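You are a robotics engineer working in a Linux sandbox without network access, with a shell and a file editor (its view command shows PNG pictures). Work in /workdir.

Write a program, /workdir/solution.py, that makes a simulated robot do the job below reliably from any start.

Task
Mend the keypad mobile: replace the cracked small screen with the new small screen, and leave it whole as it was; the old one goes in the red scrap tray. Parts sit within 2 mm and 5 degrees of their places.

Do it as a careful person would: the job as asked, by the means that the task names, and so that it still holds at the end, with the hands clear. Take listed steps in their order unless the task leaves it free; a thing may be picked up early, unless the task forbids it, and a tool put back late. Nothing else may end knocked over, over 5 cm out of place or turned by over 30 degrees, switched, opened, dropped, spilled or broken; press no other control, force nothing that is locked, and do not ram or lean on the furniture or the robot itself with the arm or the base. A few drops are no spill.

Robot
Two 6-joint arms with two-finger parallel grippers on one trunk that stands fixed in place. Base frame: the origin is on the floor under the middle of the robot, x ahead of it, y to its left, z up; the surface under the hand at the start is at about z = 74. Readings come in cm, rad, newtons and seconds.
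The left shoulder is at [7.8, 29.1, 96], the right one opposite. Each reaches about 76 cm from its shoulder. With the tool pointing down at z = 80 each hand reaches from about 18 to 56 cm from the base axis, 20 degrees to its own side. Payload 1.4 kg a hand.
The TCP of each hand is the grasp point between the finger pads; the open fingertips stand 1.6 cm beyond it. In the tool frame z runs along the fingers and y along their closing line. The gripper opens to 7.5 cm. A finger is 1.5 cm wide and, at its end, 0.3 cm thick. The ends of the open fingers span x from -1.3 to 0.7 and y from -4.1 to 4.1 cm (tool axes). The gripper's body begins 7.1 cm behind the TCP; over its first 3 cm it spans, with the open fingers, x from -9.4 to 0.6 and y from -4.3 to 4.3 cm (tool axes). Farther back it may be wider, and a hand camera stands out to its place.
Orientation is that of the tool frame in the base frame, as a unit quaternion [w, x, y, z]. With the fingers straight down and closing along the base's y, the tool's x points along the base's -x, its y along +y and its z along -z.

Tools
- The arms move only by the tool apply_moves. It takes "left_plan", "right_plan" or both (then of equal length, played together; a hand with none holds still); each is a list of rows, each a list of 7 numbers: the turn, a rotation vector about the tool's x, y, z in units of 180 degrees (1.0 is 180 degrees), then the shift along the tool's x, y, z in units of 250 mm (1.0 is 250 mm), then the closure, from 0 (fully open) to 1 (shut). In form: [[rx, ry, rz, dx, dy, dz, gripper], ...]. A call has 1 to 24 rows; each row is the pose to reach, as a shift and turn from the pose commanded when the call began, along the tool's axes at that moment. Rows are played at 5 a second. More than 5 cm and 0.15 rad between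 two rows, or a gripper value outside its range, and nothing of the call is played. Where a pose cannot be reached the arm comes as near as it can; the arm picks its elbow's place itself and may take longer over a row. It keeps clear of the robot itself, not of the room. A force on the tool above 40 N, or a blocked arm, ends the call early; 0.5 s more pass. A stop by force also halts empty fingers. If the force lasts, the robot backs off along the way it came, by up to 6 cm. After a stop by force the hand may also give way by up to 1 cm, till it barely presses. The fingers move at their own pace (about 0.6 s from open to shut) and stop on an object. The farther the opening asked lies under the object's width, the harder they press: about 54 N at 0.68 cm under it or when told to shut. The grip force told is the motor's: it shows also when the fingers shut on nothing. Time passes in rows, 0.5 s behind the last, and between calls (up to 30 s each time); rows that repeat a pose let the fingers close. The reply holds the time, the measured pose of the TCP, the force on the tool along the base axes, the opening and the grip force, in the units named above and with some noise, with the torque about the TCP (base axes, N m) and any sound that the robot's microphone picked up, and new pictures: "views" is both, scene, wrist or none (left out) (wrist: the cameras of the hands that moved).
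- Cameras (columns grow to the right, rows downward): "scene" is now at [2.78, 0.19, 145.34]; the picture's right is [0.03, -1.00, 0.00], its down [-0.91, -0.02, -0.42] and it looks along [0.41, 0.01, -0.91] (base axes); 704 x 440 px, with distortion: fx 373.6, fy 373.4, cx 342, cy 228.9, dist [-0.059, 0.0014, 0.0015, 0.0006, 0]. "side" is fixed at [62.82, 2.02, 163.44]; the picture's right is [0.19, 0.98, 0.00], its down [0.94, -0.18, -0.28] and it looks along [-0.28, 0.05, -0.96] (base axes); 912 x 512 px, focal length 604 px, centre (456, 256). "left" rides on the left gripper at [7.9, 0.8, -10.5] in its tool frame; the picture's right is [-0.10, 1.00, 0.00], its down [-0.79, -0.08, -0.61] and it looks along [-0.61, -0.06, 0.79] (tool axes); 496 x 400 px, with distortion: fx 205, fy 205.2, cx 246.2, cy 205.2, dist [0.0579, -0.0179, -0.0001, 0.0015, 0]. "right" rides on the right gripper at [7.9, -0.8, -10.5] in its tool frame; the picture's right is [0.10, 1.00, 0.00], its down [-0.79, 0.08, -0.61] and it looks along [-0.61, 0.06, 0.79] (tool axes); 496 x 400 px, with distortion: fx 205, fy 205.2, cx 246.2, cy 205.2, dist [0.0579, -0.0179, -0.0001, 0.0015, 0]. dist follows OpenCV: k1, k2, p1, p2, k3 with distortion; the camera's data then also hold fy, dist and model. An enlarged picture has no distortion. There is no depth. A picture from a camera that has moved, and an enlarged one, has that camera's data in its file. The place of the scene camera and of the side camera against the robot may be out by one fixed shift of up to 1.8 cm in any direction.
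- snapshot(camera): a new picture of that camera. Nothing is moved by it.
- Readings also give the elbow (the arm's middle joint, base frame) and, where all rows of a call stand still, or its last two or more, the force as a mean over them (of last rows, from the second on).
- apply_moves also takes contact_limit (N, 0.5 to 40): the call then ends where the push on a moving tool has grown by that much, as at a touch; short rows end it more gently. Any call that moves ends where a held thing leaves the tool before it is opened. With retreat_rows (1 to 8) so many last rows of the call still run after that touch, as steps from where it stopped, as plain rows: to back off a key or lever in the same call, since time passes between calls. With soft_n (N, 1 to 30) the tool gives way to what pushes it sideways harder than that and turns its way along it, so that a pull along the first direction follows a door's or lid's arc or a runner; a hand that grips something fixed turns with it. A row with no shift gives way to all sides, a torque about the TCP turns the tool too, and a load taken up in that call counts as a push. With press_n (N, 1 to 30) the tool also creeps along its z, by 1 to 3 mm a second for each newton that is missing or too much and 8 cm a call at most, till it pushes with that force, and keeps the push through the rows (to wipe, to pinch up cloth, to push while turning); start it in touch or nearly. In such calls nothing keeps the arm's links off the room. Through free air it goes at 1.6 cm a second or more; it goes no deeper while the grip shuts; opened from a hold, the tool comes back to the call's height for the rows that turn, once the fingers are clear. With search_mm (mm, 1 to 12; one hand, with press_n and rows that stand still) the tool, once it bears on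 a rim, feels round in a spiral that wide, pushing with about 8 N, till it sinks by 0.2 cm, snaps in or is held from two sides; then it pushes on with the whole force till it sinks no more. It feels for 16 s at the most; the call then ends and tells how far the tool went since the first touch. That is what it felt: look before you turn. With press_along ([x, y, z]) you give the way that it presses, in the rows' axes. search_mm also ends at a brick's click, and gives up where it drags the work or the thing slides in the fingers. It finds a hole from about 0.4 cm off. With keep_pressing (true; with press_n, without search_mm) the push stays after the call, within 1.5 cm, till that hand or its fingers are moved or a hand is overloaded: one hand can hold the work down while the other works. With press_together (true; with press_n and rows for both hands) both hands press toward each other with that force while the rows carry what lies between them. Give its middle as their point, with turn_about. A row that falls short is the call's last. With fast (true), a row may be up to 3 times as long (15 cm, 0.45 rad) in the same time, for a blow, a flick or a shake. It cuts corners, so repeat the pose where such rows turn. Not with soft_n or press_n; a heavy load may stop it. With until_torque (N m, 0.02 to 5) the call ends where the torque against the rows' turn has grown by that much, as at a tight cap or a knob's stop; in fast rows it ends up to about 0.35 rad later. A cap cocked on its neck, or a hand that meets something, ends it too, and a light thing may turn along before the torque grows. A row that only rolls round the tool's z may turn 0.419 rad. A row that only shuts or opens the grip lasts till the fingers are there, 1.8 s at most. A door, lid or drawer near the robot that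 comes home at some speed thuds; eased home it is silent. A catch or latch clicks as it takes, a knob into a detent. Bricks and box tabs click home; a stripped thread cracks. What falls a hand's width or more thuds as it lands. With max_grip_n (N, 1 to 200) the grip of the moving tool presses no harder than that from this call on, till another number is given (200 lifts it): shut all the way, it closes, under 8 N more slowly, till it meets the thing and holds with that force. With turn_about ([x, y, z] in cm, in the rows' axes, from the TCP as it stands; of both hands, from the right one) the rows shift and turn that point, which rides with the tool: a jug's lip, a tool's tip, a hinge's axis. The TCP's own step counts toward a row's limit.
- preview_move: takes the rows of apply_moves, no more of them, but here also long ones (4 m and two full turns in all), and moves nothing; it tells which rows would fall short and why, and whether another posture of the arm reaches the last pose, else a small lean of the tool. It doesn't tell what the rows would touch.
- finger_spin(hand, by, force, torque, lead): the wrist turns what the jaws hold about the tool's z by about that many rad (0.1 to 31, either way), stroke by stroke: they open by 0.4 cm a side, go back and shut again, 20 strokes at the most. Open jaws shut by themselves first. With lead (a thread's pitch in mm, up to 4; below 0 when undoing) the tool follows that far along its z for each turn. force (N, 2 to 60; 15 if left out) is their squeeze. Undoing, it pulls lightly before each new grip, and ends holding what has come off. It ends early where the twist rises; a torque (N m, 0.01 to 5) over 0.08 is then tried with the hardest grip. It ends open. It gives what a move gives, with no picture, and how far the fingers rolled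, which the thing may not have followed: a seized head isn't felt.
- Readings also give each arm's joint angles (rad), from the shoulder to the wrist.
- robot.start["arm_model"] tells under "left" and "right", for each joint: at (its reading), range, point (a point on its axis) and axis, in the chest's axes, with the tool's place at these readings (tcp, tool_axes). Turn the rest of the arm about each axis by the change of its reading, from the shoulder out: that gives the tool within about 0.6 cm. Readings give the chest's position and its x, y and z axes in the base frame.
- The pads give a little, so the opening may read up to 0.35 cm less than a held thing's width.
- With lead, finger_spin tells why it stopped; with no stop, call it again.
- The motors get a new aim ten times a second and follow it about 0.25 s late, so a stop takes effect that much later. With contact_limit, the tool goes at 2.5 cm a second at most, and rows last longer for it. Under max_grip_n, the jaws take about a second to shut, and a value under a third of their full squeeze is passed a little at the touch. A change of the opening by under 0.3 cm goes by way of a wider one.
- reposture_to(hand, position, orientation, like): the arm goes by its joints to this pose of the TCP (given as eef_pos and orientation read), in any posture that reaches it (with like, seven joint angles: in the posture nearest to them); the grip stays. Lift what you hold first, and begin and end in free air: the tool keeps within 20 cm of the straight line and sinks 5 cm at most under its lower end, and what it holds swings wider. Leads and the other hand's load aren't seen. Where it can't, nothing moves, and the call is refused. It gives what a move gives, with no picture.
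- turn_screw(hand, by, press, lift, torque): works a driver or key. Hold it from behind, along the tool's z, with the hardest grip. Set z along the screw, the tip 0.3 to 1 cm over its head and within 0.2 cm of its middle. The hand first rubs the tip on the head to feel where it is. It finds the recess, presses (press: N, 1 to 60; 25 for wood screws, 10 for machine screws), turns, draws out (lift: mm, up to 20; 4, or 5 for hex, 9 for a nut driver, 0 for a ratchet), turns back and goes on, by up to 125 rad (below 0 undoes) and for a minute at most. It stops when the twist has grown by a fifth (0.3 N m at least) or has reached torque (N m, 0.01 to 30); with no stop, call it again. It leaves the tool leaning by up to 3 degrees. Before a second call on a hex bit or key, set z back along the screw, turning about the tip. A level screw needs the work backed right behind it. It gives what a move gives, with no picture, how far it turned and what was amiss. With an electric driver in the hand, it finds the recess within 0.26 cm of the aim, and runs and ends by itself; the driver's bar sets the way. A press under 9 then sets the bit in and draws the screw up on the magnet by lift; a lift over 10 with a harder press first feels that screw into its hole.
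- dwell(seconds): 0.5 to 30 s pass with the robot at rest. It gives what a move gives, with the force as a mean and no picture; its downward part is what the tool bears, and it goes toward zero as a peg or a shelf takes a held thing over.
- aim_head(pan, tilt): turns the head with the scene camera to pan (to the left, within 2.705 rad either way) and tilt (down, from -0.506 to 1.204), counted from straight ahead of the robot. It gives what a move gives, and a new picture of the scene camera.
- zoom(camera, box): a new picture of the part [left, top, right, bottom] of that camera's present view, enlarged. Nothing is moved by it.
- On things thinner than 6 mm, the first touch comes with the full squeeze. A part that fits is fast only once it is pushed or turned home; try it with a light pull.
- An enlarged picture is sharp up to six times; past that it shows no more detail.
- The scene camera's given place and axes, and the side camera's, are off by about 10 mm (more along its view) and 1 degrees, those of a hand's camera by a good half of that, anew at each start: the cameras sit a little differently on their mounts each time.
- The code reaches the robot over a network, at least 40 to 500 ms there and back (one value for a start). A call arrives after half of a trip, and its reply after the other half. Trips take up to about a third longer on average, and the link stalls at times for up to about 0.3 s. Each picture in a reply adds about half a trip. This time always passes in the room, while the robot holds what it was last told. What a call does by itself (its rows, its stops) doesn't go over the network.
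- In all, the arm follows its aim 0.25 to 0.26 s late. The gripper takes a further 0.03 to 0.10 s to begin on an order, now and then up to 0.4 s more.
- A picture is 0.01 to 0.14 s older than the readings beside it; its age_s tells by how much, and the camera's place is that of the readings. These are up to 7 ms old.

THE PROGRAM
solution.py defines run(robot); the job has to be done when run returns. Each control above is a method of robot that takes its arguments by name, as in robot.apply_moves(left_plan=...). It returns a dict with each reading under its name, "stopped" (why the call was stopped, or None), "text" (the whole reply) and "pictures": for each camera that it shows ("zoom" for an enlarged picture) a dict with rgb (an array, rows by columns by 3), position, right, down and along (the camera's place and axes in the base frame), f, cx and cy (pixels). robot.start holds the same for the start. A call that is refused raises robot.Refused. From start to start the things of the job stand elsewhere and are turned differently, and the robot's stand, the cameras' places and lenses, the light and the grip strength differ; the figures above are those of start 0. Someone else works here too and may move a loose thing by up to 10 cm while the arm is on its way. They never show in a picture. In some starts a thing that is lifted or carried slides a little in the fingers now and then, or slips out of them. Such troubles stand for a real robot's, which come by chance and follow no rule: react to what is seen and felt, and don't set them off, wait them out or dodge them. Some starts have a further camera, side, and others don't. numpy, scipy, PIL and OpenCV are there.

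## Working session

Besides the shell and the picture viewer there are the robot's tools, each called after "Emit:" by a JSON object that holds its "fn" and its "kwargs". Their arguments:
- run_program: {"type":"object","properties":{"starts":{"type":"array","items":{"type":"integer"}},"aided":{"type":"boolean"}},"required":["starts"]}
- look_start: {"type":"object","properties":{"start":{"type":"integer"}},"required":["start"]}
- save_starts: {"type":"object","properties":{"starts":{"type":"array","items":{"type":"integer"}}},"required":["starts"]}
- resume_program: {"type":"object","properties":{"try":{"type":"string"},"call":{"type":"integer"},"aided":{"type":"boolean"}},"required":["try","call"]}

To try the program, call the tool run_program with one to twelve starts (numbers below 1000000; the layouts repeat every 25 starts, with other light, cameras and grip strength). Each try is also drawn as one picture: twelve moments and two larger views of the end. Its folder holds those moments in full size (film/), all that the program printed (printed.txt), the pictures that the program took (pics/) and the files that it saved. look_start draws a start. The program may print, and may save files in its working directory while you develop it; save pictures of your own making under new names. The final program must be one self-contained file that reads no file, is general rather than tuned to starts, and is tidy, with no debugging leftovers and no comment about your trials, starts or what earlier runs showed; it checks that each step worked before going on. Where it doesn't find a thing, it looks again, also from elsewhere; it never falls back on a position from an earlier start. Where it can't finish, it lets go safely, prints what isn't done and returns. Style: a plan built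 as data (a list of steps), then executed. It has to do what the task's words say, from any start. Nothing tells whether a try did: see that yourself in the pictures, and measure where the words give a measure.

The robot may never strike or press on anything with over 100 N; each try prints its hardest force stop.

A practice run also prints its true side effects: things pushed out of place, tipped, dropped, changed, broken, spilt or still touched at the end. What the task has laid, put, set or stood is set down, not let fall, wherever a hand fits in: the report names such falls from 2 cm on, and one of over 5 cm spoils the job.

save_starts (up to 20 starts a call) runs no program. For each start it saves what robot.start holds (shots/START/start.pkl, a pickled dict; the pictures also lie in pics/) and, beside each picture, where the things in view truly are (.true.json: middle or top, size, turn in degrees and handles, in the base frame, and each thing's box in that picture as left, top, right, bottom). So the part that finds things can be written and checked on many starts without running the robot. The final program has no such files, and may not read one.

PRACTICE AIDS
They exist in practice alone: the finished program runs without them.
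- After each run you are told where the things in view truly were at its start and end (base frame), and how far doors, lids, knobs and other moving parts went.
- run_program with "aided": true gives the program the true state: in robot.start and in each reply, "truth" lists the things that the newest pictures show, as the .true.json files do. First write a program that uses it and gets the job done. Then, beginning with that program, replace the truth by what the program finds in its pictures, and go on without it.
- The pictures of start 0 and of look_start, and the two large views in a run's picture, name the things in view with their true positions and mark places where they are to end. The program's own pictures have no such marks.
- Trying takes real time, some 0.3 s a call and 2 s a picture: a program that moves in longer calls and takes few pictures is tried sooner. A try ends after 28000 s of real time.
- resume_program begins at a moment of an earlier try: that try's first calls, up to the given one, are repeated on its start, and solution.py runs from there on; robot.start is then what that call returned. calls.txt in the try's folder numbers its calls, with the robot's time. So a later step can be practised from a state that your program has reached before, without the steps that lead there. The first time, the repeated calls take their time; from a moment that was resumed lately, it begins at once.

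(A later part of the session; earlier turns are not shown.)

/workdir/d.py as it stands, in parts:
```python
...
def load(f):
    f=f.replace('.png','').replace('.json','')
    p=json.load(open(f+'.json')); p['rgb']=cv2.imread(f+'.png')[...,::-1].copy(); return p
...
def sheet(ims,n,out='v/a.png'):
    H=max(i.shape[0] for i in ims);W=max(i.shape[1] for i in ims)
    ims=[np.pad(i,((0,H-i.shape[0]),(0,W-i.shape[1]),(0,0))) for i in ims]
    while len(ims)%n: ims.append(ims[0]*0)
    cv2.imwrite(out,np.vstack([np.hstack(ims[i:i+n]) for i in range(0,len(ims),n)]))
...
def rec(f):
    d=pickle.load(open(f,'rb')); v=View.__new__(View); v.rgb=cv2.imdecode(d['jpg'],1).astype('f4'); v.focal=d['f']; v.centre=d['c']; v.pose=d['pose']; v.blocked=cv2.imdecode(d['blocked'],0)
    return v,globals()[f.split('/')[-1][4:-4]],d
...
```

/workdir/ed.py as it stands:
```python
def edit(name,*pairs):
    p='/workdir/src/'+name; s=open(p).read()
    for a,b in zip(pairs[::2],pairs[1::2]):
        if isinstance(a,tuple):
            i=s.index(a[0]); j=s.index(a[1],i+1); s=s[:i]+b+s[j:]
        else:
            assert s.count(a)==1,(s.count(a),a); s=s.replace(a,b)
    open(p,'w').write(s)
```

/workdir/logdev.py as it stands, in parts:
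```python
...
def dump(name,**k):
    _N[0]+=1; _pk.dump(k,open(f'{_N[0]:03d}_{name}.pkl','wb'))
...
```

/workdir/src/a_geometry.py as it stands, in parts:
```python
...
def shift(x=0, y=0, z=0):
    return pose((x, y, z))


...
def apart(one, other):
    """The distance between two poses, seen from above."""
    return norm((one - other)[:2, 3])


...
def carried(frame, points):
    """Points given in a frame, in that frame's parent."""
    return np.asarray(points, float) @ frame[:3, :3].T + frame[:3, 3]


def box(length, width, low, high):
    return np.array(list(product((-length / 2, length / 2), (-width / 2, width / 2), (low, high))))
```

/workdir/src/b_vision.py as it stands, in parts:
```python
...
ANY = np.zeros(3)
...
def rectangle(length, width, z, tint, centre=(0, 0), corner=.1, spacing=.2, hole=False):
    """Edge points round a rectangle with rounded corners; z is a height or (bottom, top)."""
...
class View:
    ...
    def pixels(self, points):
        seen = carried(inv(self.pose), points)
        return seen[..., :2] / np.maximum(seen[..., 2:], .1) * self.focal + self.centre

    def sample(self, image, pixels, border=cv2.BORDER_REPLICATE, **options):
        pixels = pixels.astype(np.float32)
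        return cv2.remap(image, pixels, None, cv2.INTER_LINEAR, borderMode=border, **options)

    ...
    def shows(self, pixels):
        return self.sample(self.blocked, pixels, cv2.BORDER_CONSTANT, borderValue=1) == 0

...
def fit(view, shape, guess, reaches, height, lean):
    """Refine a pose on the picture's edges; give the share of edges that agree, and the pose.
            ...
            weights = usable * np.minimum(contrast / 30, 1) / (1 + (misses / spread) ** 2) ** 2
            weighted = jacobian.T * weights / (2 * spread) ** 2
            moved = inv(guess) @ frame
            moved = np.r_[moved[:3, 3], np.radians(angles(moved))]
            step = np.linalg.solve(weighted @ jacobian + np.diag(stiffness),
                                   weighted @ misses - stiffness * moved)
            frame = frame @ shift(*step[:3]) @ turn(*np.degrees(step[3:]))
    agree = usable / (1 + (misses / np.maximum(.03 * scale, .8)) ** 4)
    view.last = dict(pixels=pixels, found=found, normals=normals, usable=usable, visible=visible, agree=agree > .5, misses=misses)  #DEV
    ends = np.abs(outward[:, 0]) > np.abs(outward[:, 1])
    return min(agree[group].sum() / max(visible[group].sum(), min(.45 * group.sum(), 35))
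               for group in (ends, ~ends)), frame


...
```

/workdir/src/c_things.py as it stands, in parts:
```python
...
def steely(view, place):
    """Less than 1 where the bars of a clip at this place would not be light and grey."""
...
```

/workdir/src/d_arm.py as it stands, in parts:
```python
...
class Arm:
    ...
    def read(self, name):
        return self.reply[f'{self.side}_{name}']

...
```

View /workdir/v/a.png

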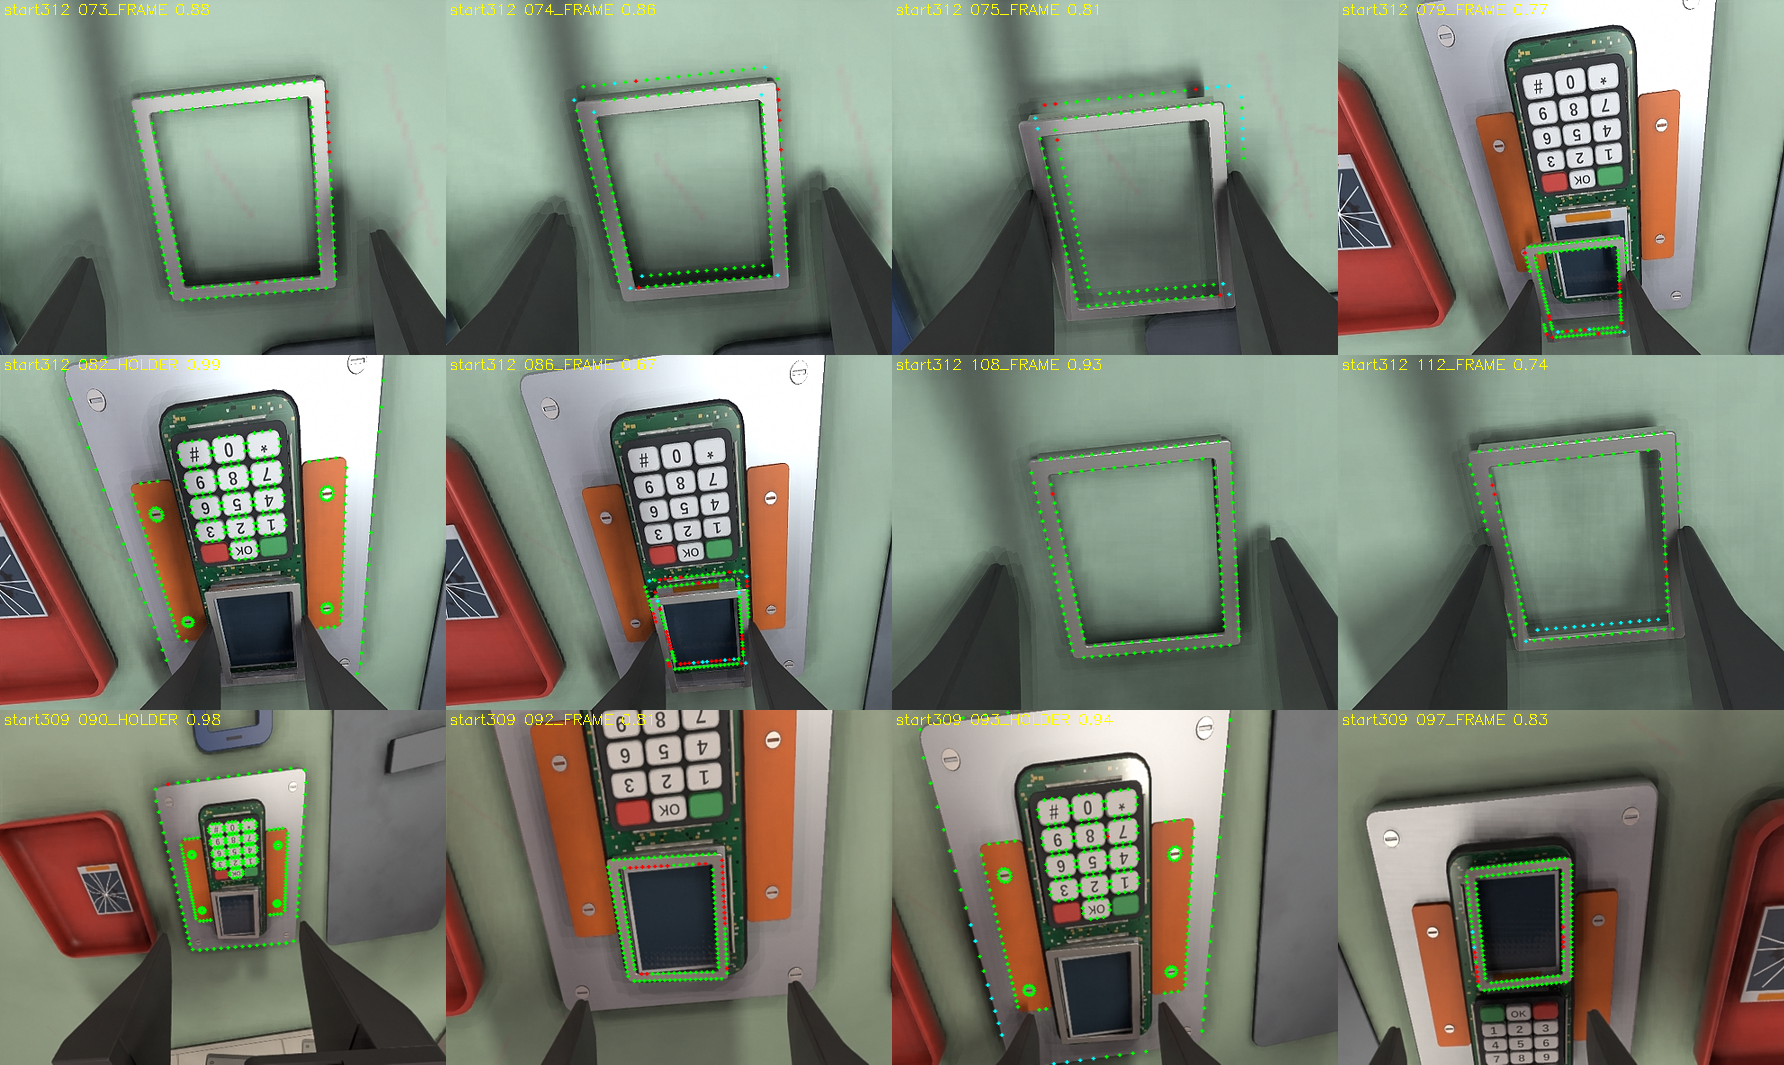

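```bash
cd /workdir && python3 - <<'EOF'
exec(open('/workdir/ed.py').read())
edit('b_vision.py', "agree=agree > .5, misses=misses)", "agree=agree > .5, misses=misses, contrast=contrast, soft=agree)")
EOF
cat > t.py <<'EOF'
exec(open('/workdir/d.py').read())
out=[]
fs=sorted(glob.glob('runs/019*/*_FRAME.pkl')+glob.glob('runs/024*/*_FRAME.pkl')+glob.glob('runs/017*/*_FRAME.pkl'))
t0=time.time()
for f in fs:
    v,sh,d=rec(f)
    if d['a'][0]>1.3 or d['r'][0]<.7: continue
    T=d['r'][1]; c=[]
    for dx,dy in product((0,-.3,.3),repeat=2):
        q,P=fit(v,sh,T@shift(dx,dy),np.geomspace(.15,.05,4),.5,4)
        if q<.55 or any(apart(P,o[-1])<.12 for o in c): continue
        L=v.last; vis=L['visible']
        c.append((q,steely(v,P),(L['soft']*np.minimum(L['contrast']/30,1))[vis].mean(),(L['soft']*np.minimum(L['contrast']/60,1))[vis].mean(),(L['soft']*L['contrast']/(L['contrast']+15))[vis].mean(),P))
    out.append((f,c))
pickle.dump(out,open('v/cands.pkl','wb')); print(len(out),time.time()-t0)
EOF
python3 t.py; cat > t2.py <<'EOF'
exec(open('/workdir/d.py').read())
out=pickle.load(open('v/cands.pkl','rb'))
for f,c in out:
    if len(c)<2: continue
    a=np.array([x[:5] for x in c]); b=a.argmax(0); s=np.sort(a,0); m=s[-1]/s[-2]
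    if len(set(b[[0,2,3,4]]))>1 or m[0]<1.08 or m[3]<1.1: print(f[5:-10],b,m,a[b[3]])
EOF
python3 t2.py
```

```text
342 107.39607000350952
017_start114/080 [0 0 0 0 0] [1.072 1.    1.178 1.144 1.159] [0.811 1.    0.773 0.513 0.592]
017_start114/088 [0 0 0 0 0] [1.048 1.    1.125 1.063 1.125] [0.781 1.    0.665 0.406 0.508]
017_start200/024 [0 0 0 0 0] [1.03  1.    1.134 1.136 1.112] [0.746 1.    0.727 0.606 0.591]
017_start200/061 [6 0 6 6 6] [1.025 1.    1.085 1.142 1.087] [0.801 1.    0.687 0.46  0.538]
017_start200/062 [0 0 0 0 0] [1.052 1.    1.042 1.011 1.05 ] [0.849 1.    0.657 0.442 0.537]
017_start202/024 [0 0 0 0 0] [1.113 1.25  1.112 1.087 1.137] [0.765 1.    0.631 0.417 0.503]
017_start202/076 [0 0 0 0 0] [1.039 1.    1.151 1.179 1.149] [0.79  1.    0.535 0.287 0.456]
017_start203/059 [2 0 0 0 0] [1.004 1.    1.048 1.036 1.045] [0.769 1.    0.676 0.459 0.542]
017_start203/060 [6 0 0 0 6] [1.048 1.    1.012 1.006 1.022] [0.742 1.    0.591 0.367 0.472]
017_start203/061 [6 0 6 0 6] [1.059 1.    1.013 1.049 1.015] [0.715 1.    0.577 0.393 0.476]
017_start203/062 [4 0 0 0 0] [1.025 1.    1.053 1.024 1.049] [0.738 1.    0.63  0.447 0.505]
017_start215/118 [0 0 0 0 0] [1.026 1.    1.281 1.303 1.233] [0.832 1.    0.905 0.852 0.763]
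017_start215/121 [0 0 0 0 0] [1.049 1.    1.209 1.246 1.182] [0.927 1.    0.901 0.748 0.722]
017_start215/122 [6 0 0 0 0] [1.063 1.    1.163 1.205 1.131] [0.775 1.    0.813 0.679 0.65 ]
017_start215/123 [0 0 0 0 0] [1.008 1.    1.14  1.204 1.117] [0.783 1.    0.705 0.608 0.592]
017_start215/124 [0 0 0 0 0] [1.034 1.    1.175 1.229 1.145] [0.806 1.    0.723 0.618 0.604]
017_start215/125 [1 0 0 0 0] [1.065 1.    1.128 1.204 1.1  ] [0.784 1.    0.728 0.617 0.611]
017_start215/126 [1 0 0 0 0] [1.013 1.    1.127 1.207 1.107] [0.794 1.    0.71  0.61  0.596]
017_start219/067 [0 0 0 0 0] [1.068 1.    1.199 1.241 1.177] [0.799 1.    0.878 0.625 0.654]
017_start219/068 [0 0 0 0 0] [1.024 1.    1.1   1.166 1.1  ] [0.741 1.    0.735 0.481 0.551]
017_start219/073 [0 0 0 0 0] [1.064 1.    1.043 1.068 1.053] [0.776 1.    0.668 0.489 0.543]
017_start219/074 [0 0 0 0 0] [1.083 1.    1.046 1.067 1.056] [0.781 1.    0.667 0.487 0.542]
017_start219/075 [0 0 1 0 0] [1.001 1.25  1.006 1.039 1.01 ] [0.769 1.    0.631 0.467 0.524]
017_start219/076 [0 0 0 0 0] [1.042 1.25  1.011 1.001 1.019] [0.755 1.    0.644 0.457 0.523]
017_start221/030 [0 0 0 0 0] [1.115 1.    1.092 1.014 1.069] [0.844 1.    0.827 0.647 0.661]
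017_start221/066 [0 0 0 0 0] [1.066 1.    1.241 1.192 1.202] [0.898 1.    0.916 0.794 0.724]
017_start221/067 [0 0 0 0 0] [1.045 1.    1.201 1.165 1.168] [0.85  1.    0.856 0.764 0.697]
017_start221/069 [0 0 0 0 0] [1.146 1.    1.077 1.029 1.074] [0.785 1.    0.685 0.529 0.548]
017_start221/070 [0 0 0 0 0] [1.146 1.    1.078 1.03  1.074] [0.786 1.    0.685 0.529 0.548]
019_start208/046 [3 0 0 0 0] [1.09  1.    1.098 1.033 1.063] [0.723 1.    0.763 0.613 0.616]
019_start208/047 [3 0 5 3 3] [1.011 1.    1.012 1.044 1.009] [0.721 0.8   0.577 0.464 0.48 ]
019_start208/048 [0 3 3 3 3] [1.026 1.    1.002 1.037 1.001] [0.697 1.    0.579 0.43  0.467]
019_start208/100 [0 0 0 0 0] [1.057 1.    1.231 1.187 1.19 ] [0.839 1.    0.776 0.624 0.635]
019_start208/104 [1 0 0 0 0] [1.124 1.    1.036 1.11  1.006] [0.71  1.    0.61  0.412 0.488]
019_start208/106 [2 0 0 0 0] [1.007 1.    1.075 1.035 1.074] [0.714 1.    0.678 0.509 0.547]
019_start301/092 [0 0 0 0 0] [1.013 1.    1.257 1.26  1.193] [0.835 1.    0.813 0.645 0.643]
019_start301/095 [0 0 0 0 0] [1.013 1.    1.166 1.102 1.138] [0.792 1.    0.64  0.415 0.517]
019_start304/071 [0 0 0 0 0] [1.008 1.    1.296 1.294 1.221] [0.887 1.    0.932 0.882 0.765]
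019_start304/074 [0 0 0 0 0] [1.017 1.    1.163 1.172 1.142] [0.799 1.    0.833 0.613 0.642]
019_start304/075 [0 0 0 0 0] [1.173 1.    1.081 1.032 1.073] [0.743 1.    0.706 0.574 0.576]
019_start304/076 [0 0 0 0 0] [1.201 1.    1.095 1.047 1.09 ] [0.748 1.    0.707 0.575 0.58 ]
019_start304/078 [0 0 0 0 0] [1.058 1.25  1.084 1.071 1.078] [0.758 1.    0.676 0.575 0.55 ]
019_start305/054 [0 0 0 0 0] [1.06  1.25  1.035 1.094 1.063] [0.814 1.    0.686 0.463 0.54 ]
019_start306/068 [0 0 0 0 0] [1.061 1.    1.198 1.166 1.165] [0.768 1.    0.746 0.523 0.587]
019_start309/031 [0 0 0 0 0] [1.1   1.    1.106 1.086 1.104] [0.837 1.    0.715 0.538 0.584]
019_start309/069 [0 0 0 0 0] [1.072 1.    1.273 1.247 1.228] [0.834 1.    0.793 0.577 0.623]
019_start309/084 [0 0 0 0 0] [1.041 1.    1.263 1.251 1.208] [0.846 1.    0.794 0.581 0.624]
019_start310/052 [0 0 0 0 0] [1.121 1.    1.04  1.084 1.074] [0.793 1.    0.668 0.479 0.533]
019_start310/054 [0 0 0 0 0] [1.111 1.    1.045 1.082 1.08 ] [0.829 1.    0.693 0.493 0.552]
019_start310/055 [0 0 0 0 0] [1.276 1.    1.077 1.065 1.083] [0.753 1.    0.62  0.443 0.5  ]
019_start310/071 [0 0 0 0 0] [1.045 1.25  1.004 1.048 1.008] [0.753 1.    0.69  0.552 0.548]
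019_start310/079 [0 0 0 0 0] [1.03  1.    1.132 1.22  1.132] [0.704 1.    0.697 0.578 0.554]
019_start311/086 [0 0 0 0 0] [1.069 1.    1.325 1.28  1.257] [0.906 1.    0.944 0.816 0.745]
019_start311/089 [0 0 0 0 0] [1.06  1.    1.271 1.256 1.195] [0.857 1.    0.674 0.47  0.56 ]
019_start312/082 [0 0 0 0 0] [1.047 1.    1.301 1.317 1.23 ] [0.874 1.    0.925 0.889 0.77 ]
019_start312/083 [0 0 0 0 0] [1.03  1.    1.251 1.277 1.222] [0.876 1.    0.916 0.822 0.736]
019_start312/085 [2 0 0 0 0] [1.004 1.    1.16  1.164 1.111] [0.798 1.    0.798 0.636 0.636]
019_start313/030 [1 0 0 0 0] [1.017 1.    1.095 1.089 1.082] [0.727 1.    0.664 0.491 0.544]
019_start313/033 [0 3 0 0 0] [1.058 1.25  1.042 1.058 1.044] [0.687 0.8   0.662 0.456 0.5  ]
019_start313/037 [0 0 0 0 0] [1.079 1.    1.214 1.4   1.178] [0.738 1.    0.556 0.374 0.459]
019_start313/073 [3 0 3 3 3] [1.043 1.    1.052 1.076 1.043] [0.722 1.    0.565 0.379 0.457]
019_start313/074 [0 0 0 0 0] [1.038 1.    1.086 1.082 1.063] [0.749 1.    0.61  0.398 0.483]
019_start313/075 [0 0 0 0 0] [1.094 1.    1.052 1.014 1.065] [0.782 1.    0.655 0.457 0.522]
019_start313/076 [0 0 0 0 0] [1.098 1.    1.058 1.022 1.073] [0.782 1.    0.657 0.459 0.523]
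024_start309/029 [0 0 0 0 0] [1.159 1.    1.074 1.081 1.089] [0.798 1.    0.672 0.509 0.553]
024_start309/031 [2 0 2 2 2] [1.03  1.    1.123 1.191 1.11 ] [0.705 1.    0.669 0.472 0.516]
024_start309/034 [0 0 0 0 0] [1.076 1.    1.191 1.158 1.193] [0.942 1.    0.83  0.557 0.642]
024_start309/077 [0 0 0 0 0] [1.048 1.25  1.088 1.076 1.102] [0.763 1.    0.726 0.516 0.558]
024_start309/078 [0 0 0 0 0] [1.056 1.25  1.088 1.076 1.103] [0.763 1.    0.726 0.516 0.558]
024_start309/079 [3 0 0 0 0] [1.014 1.    1.088 1.055 1.071] [0.75  0.8   0.709 0.541 0.55 ]
024_start309/080 [3 1 3 3 3] [1.035 1.    1.055 1.077 1.039] [0.748 1.    0.667 0.476 0.521]
024_start309/092 [0 0 0 0 0] [1.112 1.    1.117 1.072 1.102] [0.807 1.    0.807 0.713 0.644]
024_start309/101 [2 0 2 2 2] [1.157 1.    1.045 1.018 1.029] [0.813 1.    0.663 0.451 0.529]
024_start309/103 [0 0 0 0 0] [1.143 1.    1.08  1.04  1.077] [0.791 1.    0.607 0.457 0.503]
024_start310/074 [0 0 0 1 0] [1.296 1.    1.045 1.057 1.072] [0.556 1.    0.546 0.389 0.426]
024_start311/081 [0 0 1 1 1] [1.058 1.    1.109 1.091 1.058] [0.712 1.    0.742 0.529 0.575]
024_start311/084 [0 0 0 0 0] [1.053 1.    1.178 1.147 1.117] [0.798 1.    0.723 0.523 0.561]
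024_start311/086 [0 0 0 0 0] [1.118 1.    1.109 1.084 1.117] [0.852 1.    0.742 0.568 0.612]
024_start311/087 [0 0 0 0 0] [1.033 1.    1.116 1.066 1.115] [0.731 1.    0.678 0.528 0.56 ]
024_start311/088 [0 0 0 0 0] [1.077 1.    1.023 1.036 1.028] [0.792 1.    0.664 0.505 0.538]
024_start312/032 [0 0 0 0 0] [1.004 1.    1.033 1.178 1.067] [0.728 1.    0.639 0.514 0.535]
024_start312/072 [0 0 0 0 0] [1.036 1.    1.284 1.307 1.216] [0.872 1.    0.924 0.886 0.773]
024_start312/073 [0 0 0 0 0] [1.079 1.    1.289 1.322 1.247] [0.883 1.    0.92  0.814 0.735]
024_start312/074 [3 0 3 3 3] [1.018 1.    1.135 1.223 1.119] [0.825 1.    0.805 0.726 0.653]
024_start312/075 [0 0 4 4 4] [1.037 1.    1.145 1.139 1.084] [0.791 1.    0.722 0.581 0.581]
024_start312/084 [0 0 0 0 0] [1.069 1.    1.09  1.151 1.106] [0.732 1.    0.666 0.57  0.569]
024_start312/090 [0 0 0 0 0] [1.147 1.    1.08  1.013 1.052] [0.878 1.    0.771 0.636 0.632]
024_start312/106 [0 0 1 1 1] [1.16  1.    1.157 1.195 1.105] [0.745 1.    0.814 0.731 0.669]
024_start312/109 [0 0 0 0 0] [1.027 1.    1.164 1.135 1.121] [0.77  1.    0.77  0.545 0.59 ]
024_start312/110 [0 0 0 0 0] [1.046 1.    1.175 1.142 1.132] [0.783 1.    0.778 0.549 0.596]
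024_start312/111 [0 0 0 0 0] [1.068 1.    1.26  1.215 1.203] [0.805 1.    0.828 0.6   0.626]
024_start312/112 [5 0 0 0 0] [1.023 1.    1.044 1.175 1.064] [0.744 1.    0.759 0.566 0.595]
```

```bash
cd /workdir && cat > t2.py <<'EOF'
exec(open('/workdir/d.py').read())
out=dict(pickle.load(open('v/cands.pkl','rb')))
names='017_start114/088 017_start200/024 017_start200/062 017_start202/024 017_start202/076 017_start203/059 017_start215/123 017_start219/068 017_start219/075 017_start221/030 017_start221/069 019_start208/046 019_start208/104 019_start301/092 019_start304/075 019_start305/054 019_start310/052 019_start313/030 019_start313/073 024_start309/029 024_start309/080 024_start311/088 024_start312/032 024_start312/090'.split()
ims=[]
for n in names:
    f=f'runs/{n}_FRAME.pkl'; v,sh,d=rec(f); T=max(out[f],key=lambda c:c[3])[-1]
    px=v.pixels(carried(T,box(5.8,4.8,0,.4))); c=(px.min(0)+px.max(0))/2; h=(px.max(0)-px.min(0)).max()/2
    M=np.array([[150/h,0,150-c[0]*150/h],[0,150/h,150-c[1]*150/h]])
    im=cv2.warpAffine(v.rgb[...,::-1].astype('u1'),M,(300,300),flags=cv2.INTER_CUBIC)
    for p in v.pixels(carried(T,np.r_[box(4.74,3.75,.4,.4),box(4.16,3.14,.4,.4)])): cv2.circle(im,tuple(int(x) for x in M@np.r_[p,1]),2,(0,0,255),-1)
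    cv2.putText(im,n[4:]+' %d'%(v.focal/norm((v.pose-T)[:3,3])),(3,12),0,.45,(0,255,255),1); ims.append(im)
sheet(ims,6)
EOF
python3 t2.py
```

```text
(no output)
```

View /workdir/v/a.png

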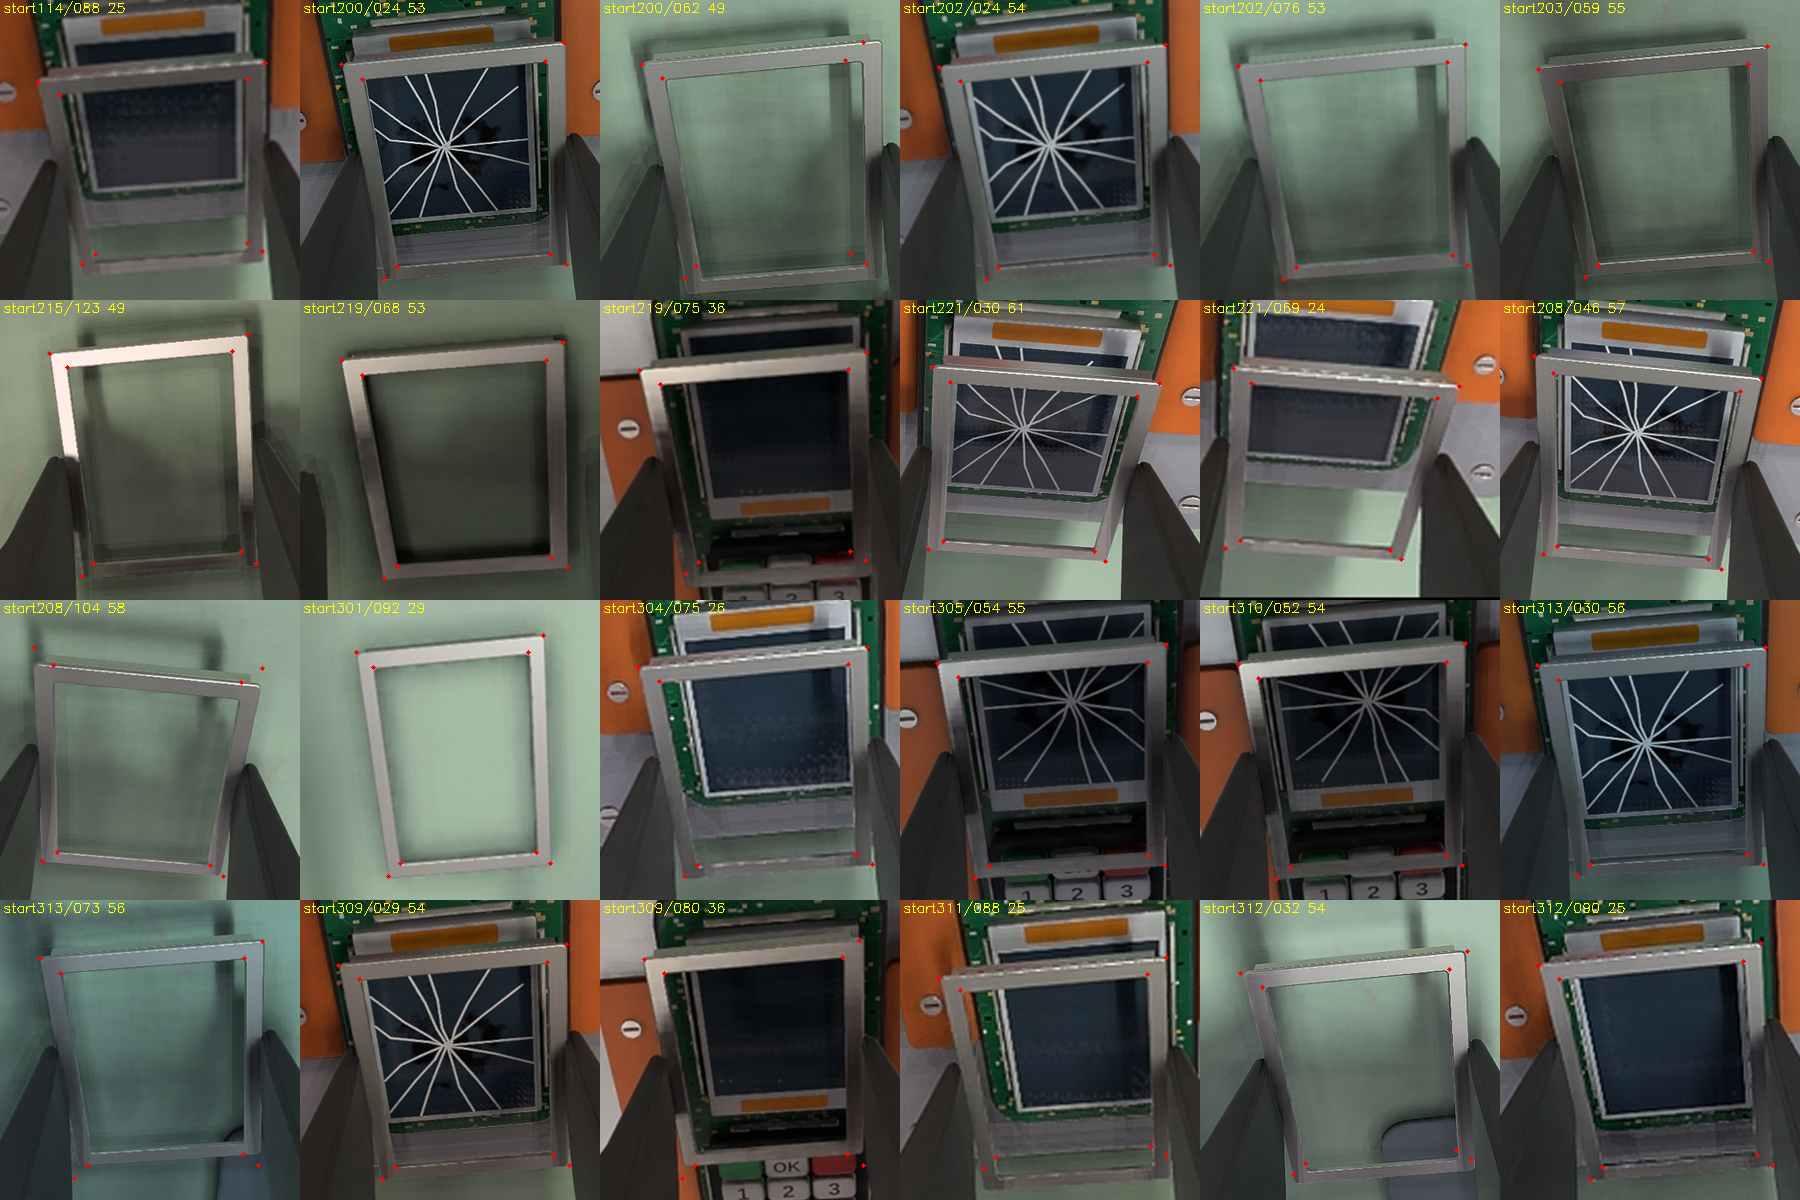

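```bash
cd /workdir && cat > t2.py <<'EOF'
exec(open('/workdir/d.py').read())
out=pickle.load(open('v/cands.pkl','rb'))
RING=np.concatenate([rectangle(4.159+.58*s,3.137+.61*s,.4,ANY,spacing=.1)['xy'] for s in (.25,.5,.75)]); RING=np.c_[RING,np.full(len(RING),.4)]
def even(v,P,s):
    px=v.pixels(carried(P,RING))[None]; col=v.sample(v.rgb,px)[v.shows(px)]
    hue=col/(col.sum(1,keepdims=True)+1)
    return (1/(1+(norm(hue-np.median(hue,0),axis=1)/s)**4)).mean()
R=[]
for f,c in out:
    if len(c)<2: continue
    v,sh,d=rec(f)
    a=np.array([[x[0],x[4],even(v,x[-1],.02),even(v,x[-1],.035)] for x in c])
    a=np.c_[a,a[:,1]*a[:,2],a[:,1]*a[:,3],a[:,0]*a[:,3]]
    b=a.argmax(0); s=np.sort(a,0); R.append((f,b,s[-1]/s[-2],a[b[5]],c[b[5]][-1]))
M=np.array([r[2] for r in R]); print(len(R)); print(np.percentile(M,[2,5,10,25,50],axis=0))
print(np.percentile(np.array([r[3] for r in R]),[0,2,10,50],axis=0))
ims=[]
for f,b,m,a,T in sorted(R,key=lambda r:r[2][5])[:18]:
    print(f[5:-10],b,m)
    v,sh,d=rec(f)
    px=v.pixels(carried(T,box(5.8,4.8,0,.4))); c=(px.min(0)+px.max(0))/2; h=(px.max(0)-px.min(0)).max()/2
    M=np.array([[150/h,0,150-c[0]*150/h],[0,150/h,150-c[1]*150/h]])
    im=cv2.warpAffine(v.rgb[...,::-1].astype('u1'),M,(300,300),flags=cv2.INTER_CUBIC)
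    for p in v.pixels(carried(T,np.r_[box(4.74,3.75,.4,.4),box(4.16,3.14,.4,.4)])): cv2.circle(im,tuple(int(x) for x in M@np.r_[p,1]),2,(0,0,255),-1)
    cv2.putText(im,f[9:-10]+' %d'%(v.focal/norm((v.pose-T)[:3,3])),(3,12),0,.45,(0,255,255),1); ims.append(im)
sheet(ims,6)
EOF
python3 t2.py
```

```text
311
[[1.009 1.019 1.004 1.002 1.043 1.055 1.029]
 [1.024 1.051 1.013 1.012 1.117 1.115 1.071]
 [1.038 1.074 1.03  1.025 1.182 1.187 1.141]
 [1.094 1.131 1.049 1.032 1.528 1.407 1.289]
 [1.201 1.207 1.354 1.197 1.751 1.575 1.496]]
[[0.61  0.406 0.496 0.708 0.232 0.332 0.496]
 [0.701 0.465 0.664 0.805 0.337 0.397 0.581]
 [0.738 0.514 0.78  0.882 0.414 0.459 0.678]
 [0.851 0.635 0.987 0.999 0.624 0.633 0.847]]
024_start309/101 [2 2 0 0 0 0 2] [1.157 1.029 1.033 1.043 1.004 1.014 1.109]
017_start203/061 [6 6 5 4 5 0 5] [1.059 1.015 1.    1.008 1.021 1.026 1.038]
024_start310/074 [0 0 1 1 0 0 0] [1.296 1.072 1.059 1.038 1.012 1.033 1.248]
024_start311/087 [0 0 0 1 0 0 1] [1.033 1.115 1.028 1.077 1.146 1.035 1.043]
019_start313/073 [3 3 0 3 3 3 3] [1.043 1.043 1.001 1.003 1.041 1.046 1.046]
019_start208/104 [1 0 1 1 1 1 1] [1.124 1.006 1.015 1.055 1.009 1.049 1.186]
024_start309/080 [3 3 1 1 3 1 3] [1.035 1.039 1.046 1.112 1.008 1.054 1.104]
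017_start200/027 [0 0 3 3 0 3 3] [1.106 1.115 1.091 1.212 1.051 1.057 1.096]
019_start310/079 [0 0 0 5 0 0 0] [1.03  1.132 1.    1.046 1.132 1.082 1.026]
024_start311/088 [0 0 0 0 0 0 0] [1.077 1.028 1.11  1.055 1.141 1.084 1.136]
017_start200/061 [6 6 5 5 6 6 6] [1.025 1.087 1.006 1.002 1.097 1.089 1.027]
024_start309/031 [2 2 0 0 0 0 0] [1.03  1.11  1.179 1.229 1.062 1.107 1.193]
017_start215/125 [1 0 1 3 1 0 1] [1.065 1.1   1.004 1.01  1.019 1.108 1.057]
019_start313/074 [0 0 0 0 0 0 0] [1.038 1.063 1.03  1.043 1.094 1.109 1.083]
017_start200/062 [0 0 4 4 1 0 0] [1.052 1.05  1.27  1.135 1.12  1.112 1.183]
024_start312/112 [5 0 4 4 0 0 0] [1.023 1.064 1.015 1.002 1.113 1.115 1.024]
017_start203/060 [6 6 5 4 0 0 0] [1.048 1.022 1.    1.002 1.154 1.116 1.05 ]
019_start310/078 [0 0 0 4 0 0 0] [1.29  1.138 1.024 1.019 1.166 1.117 1.301]
```

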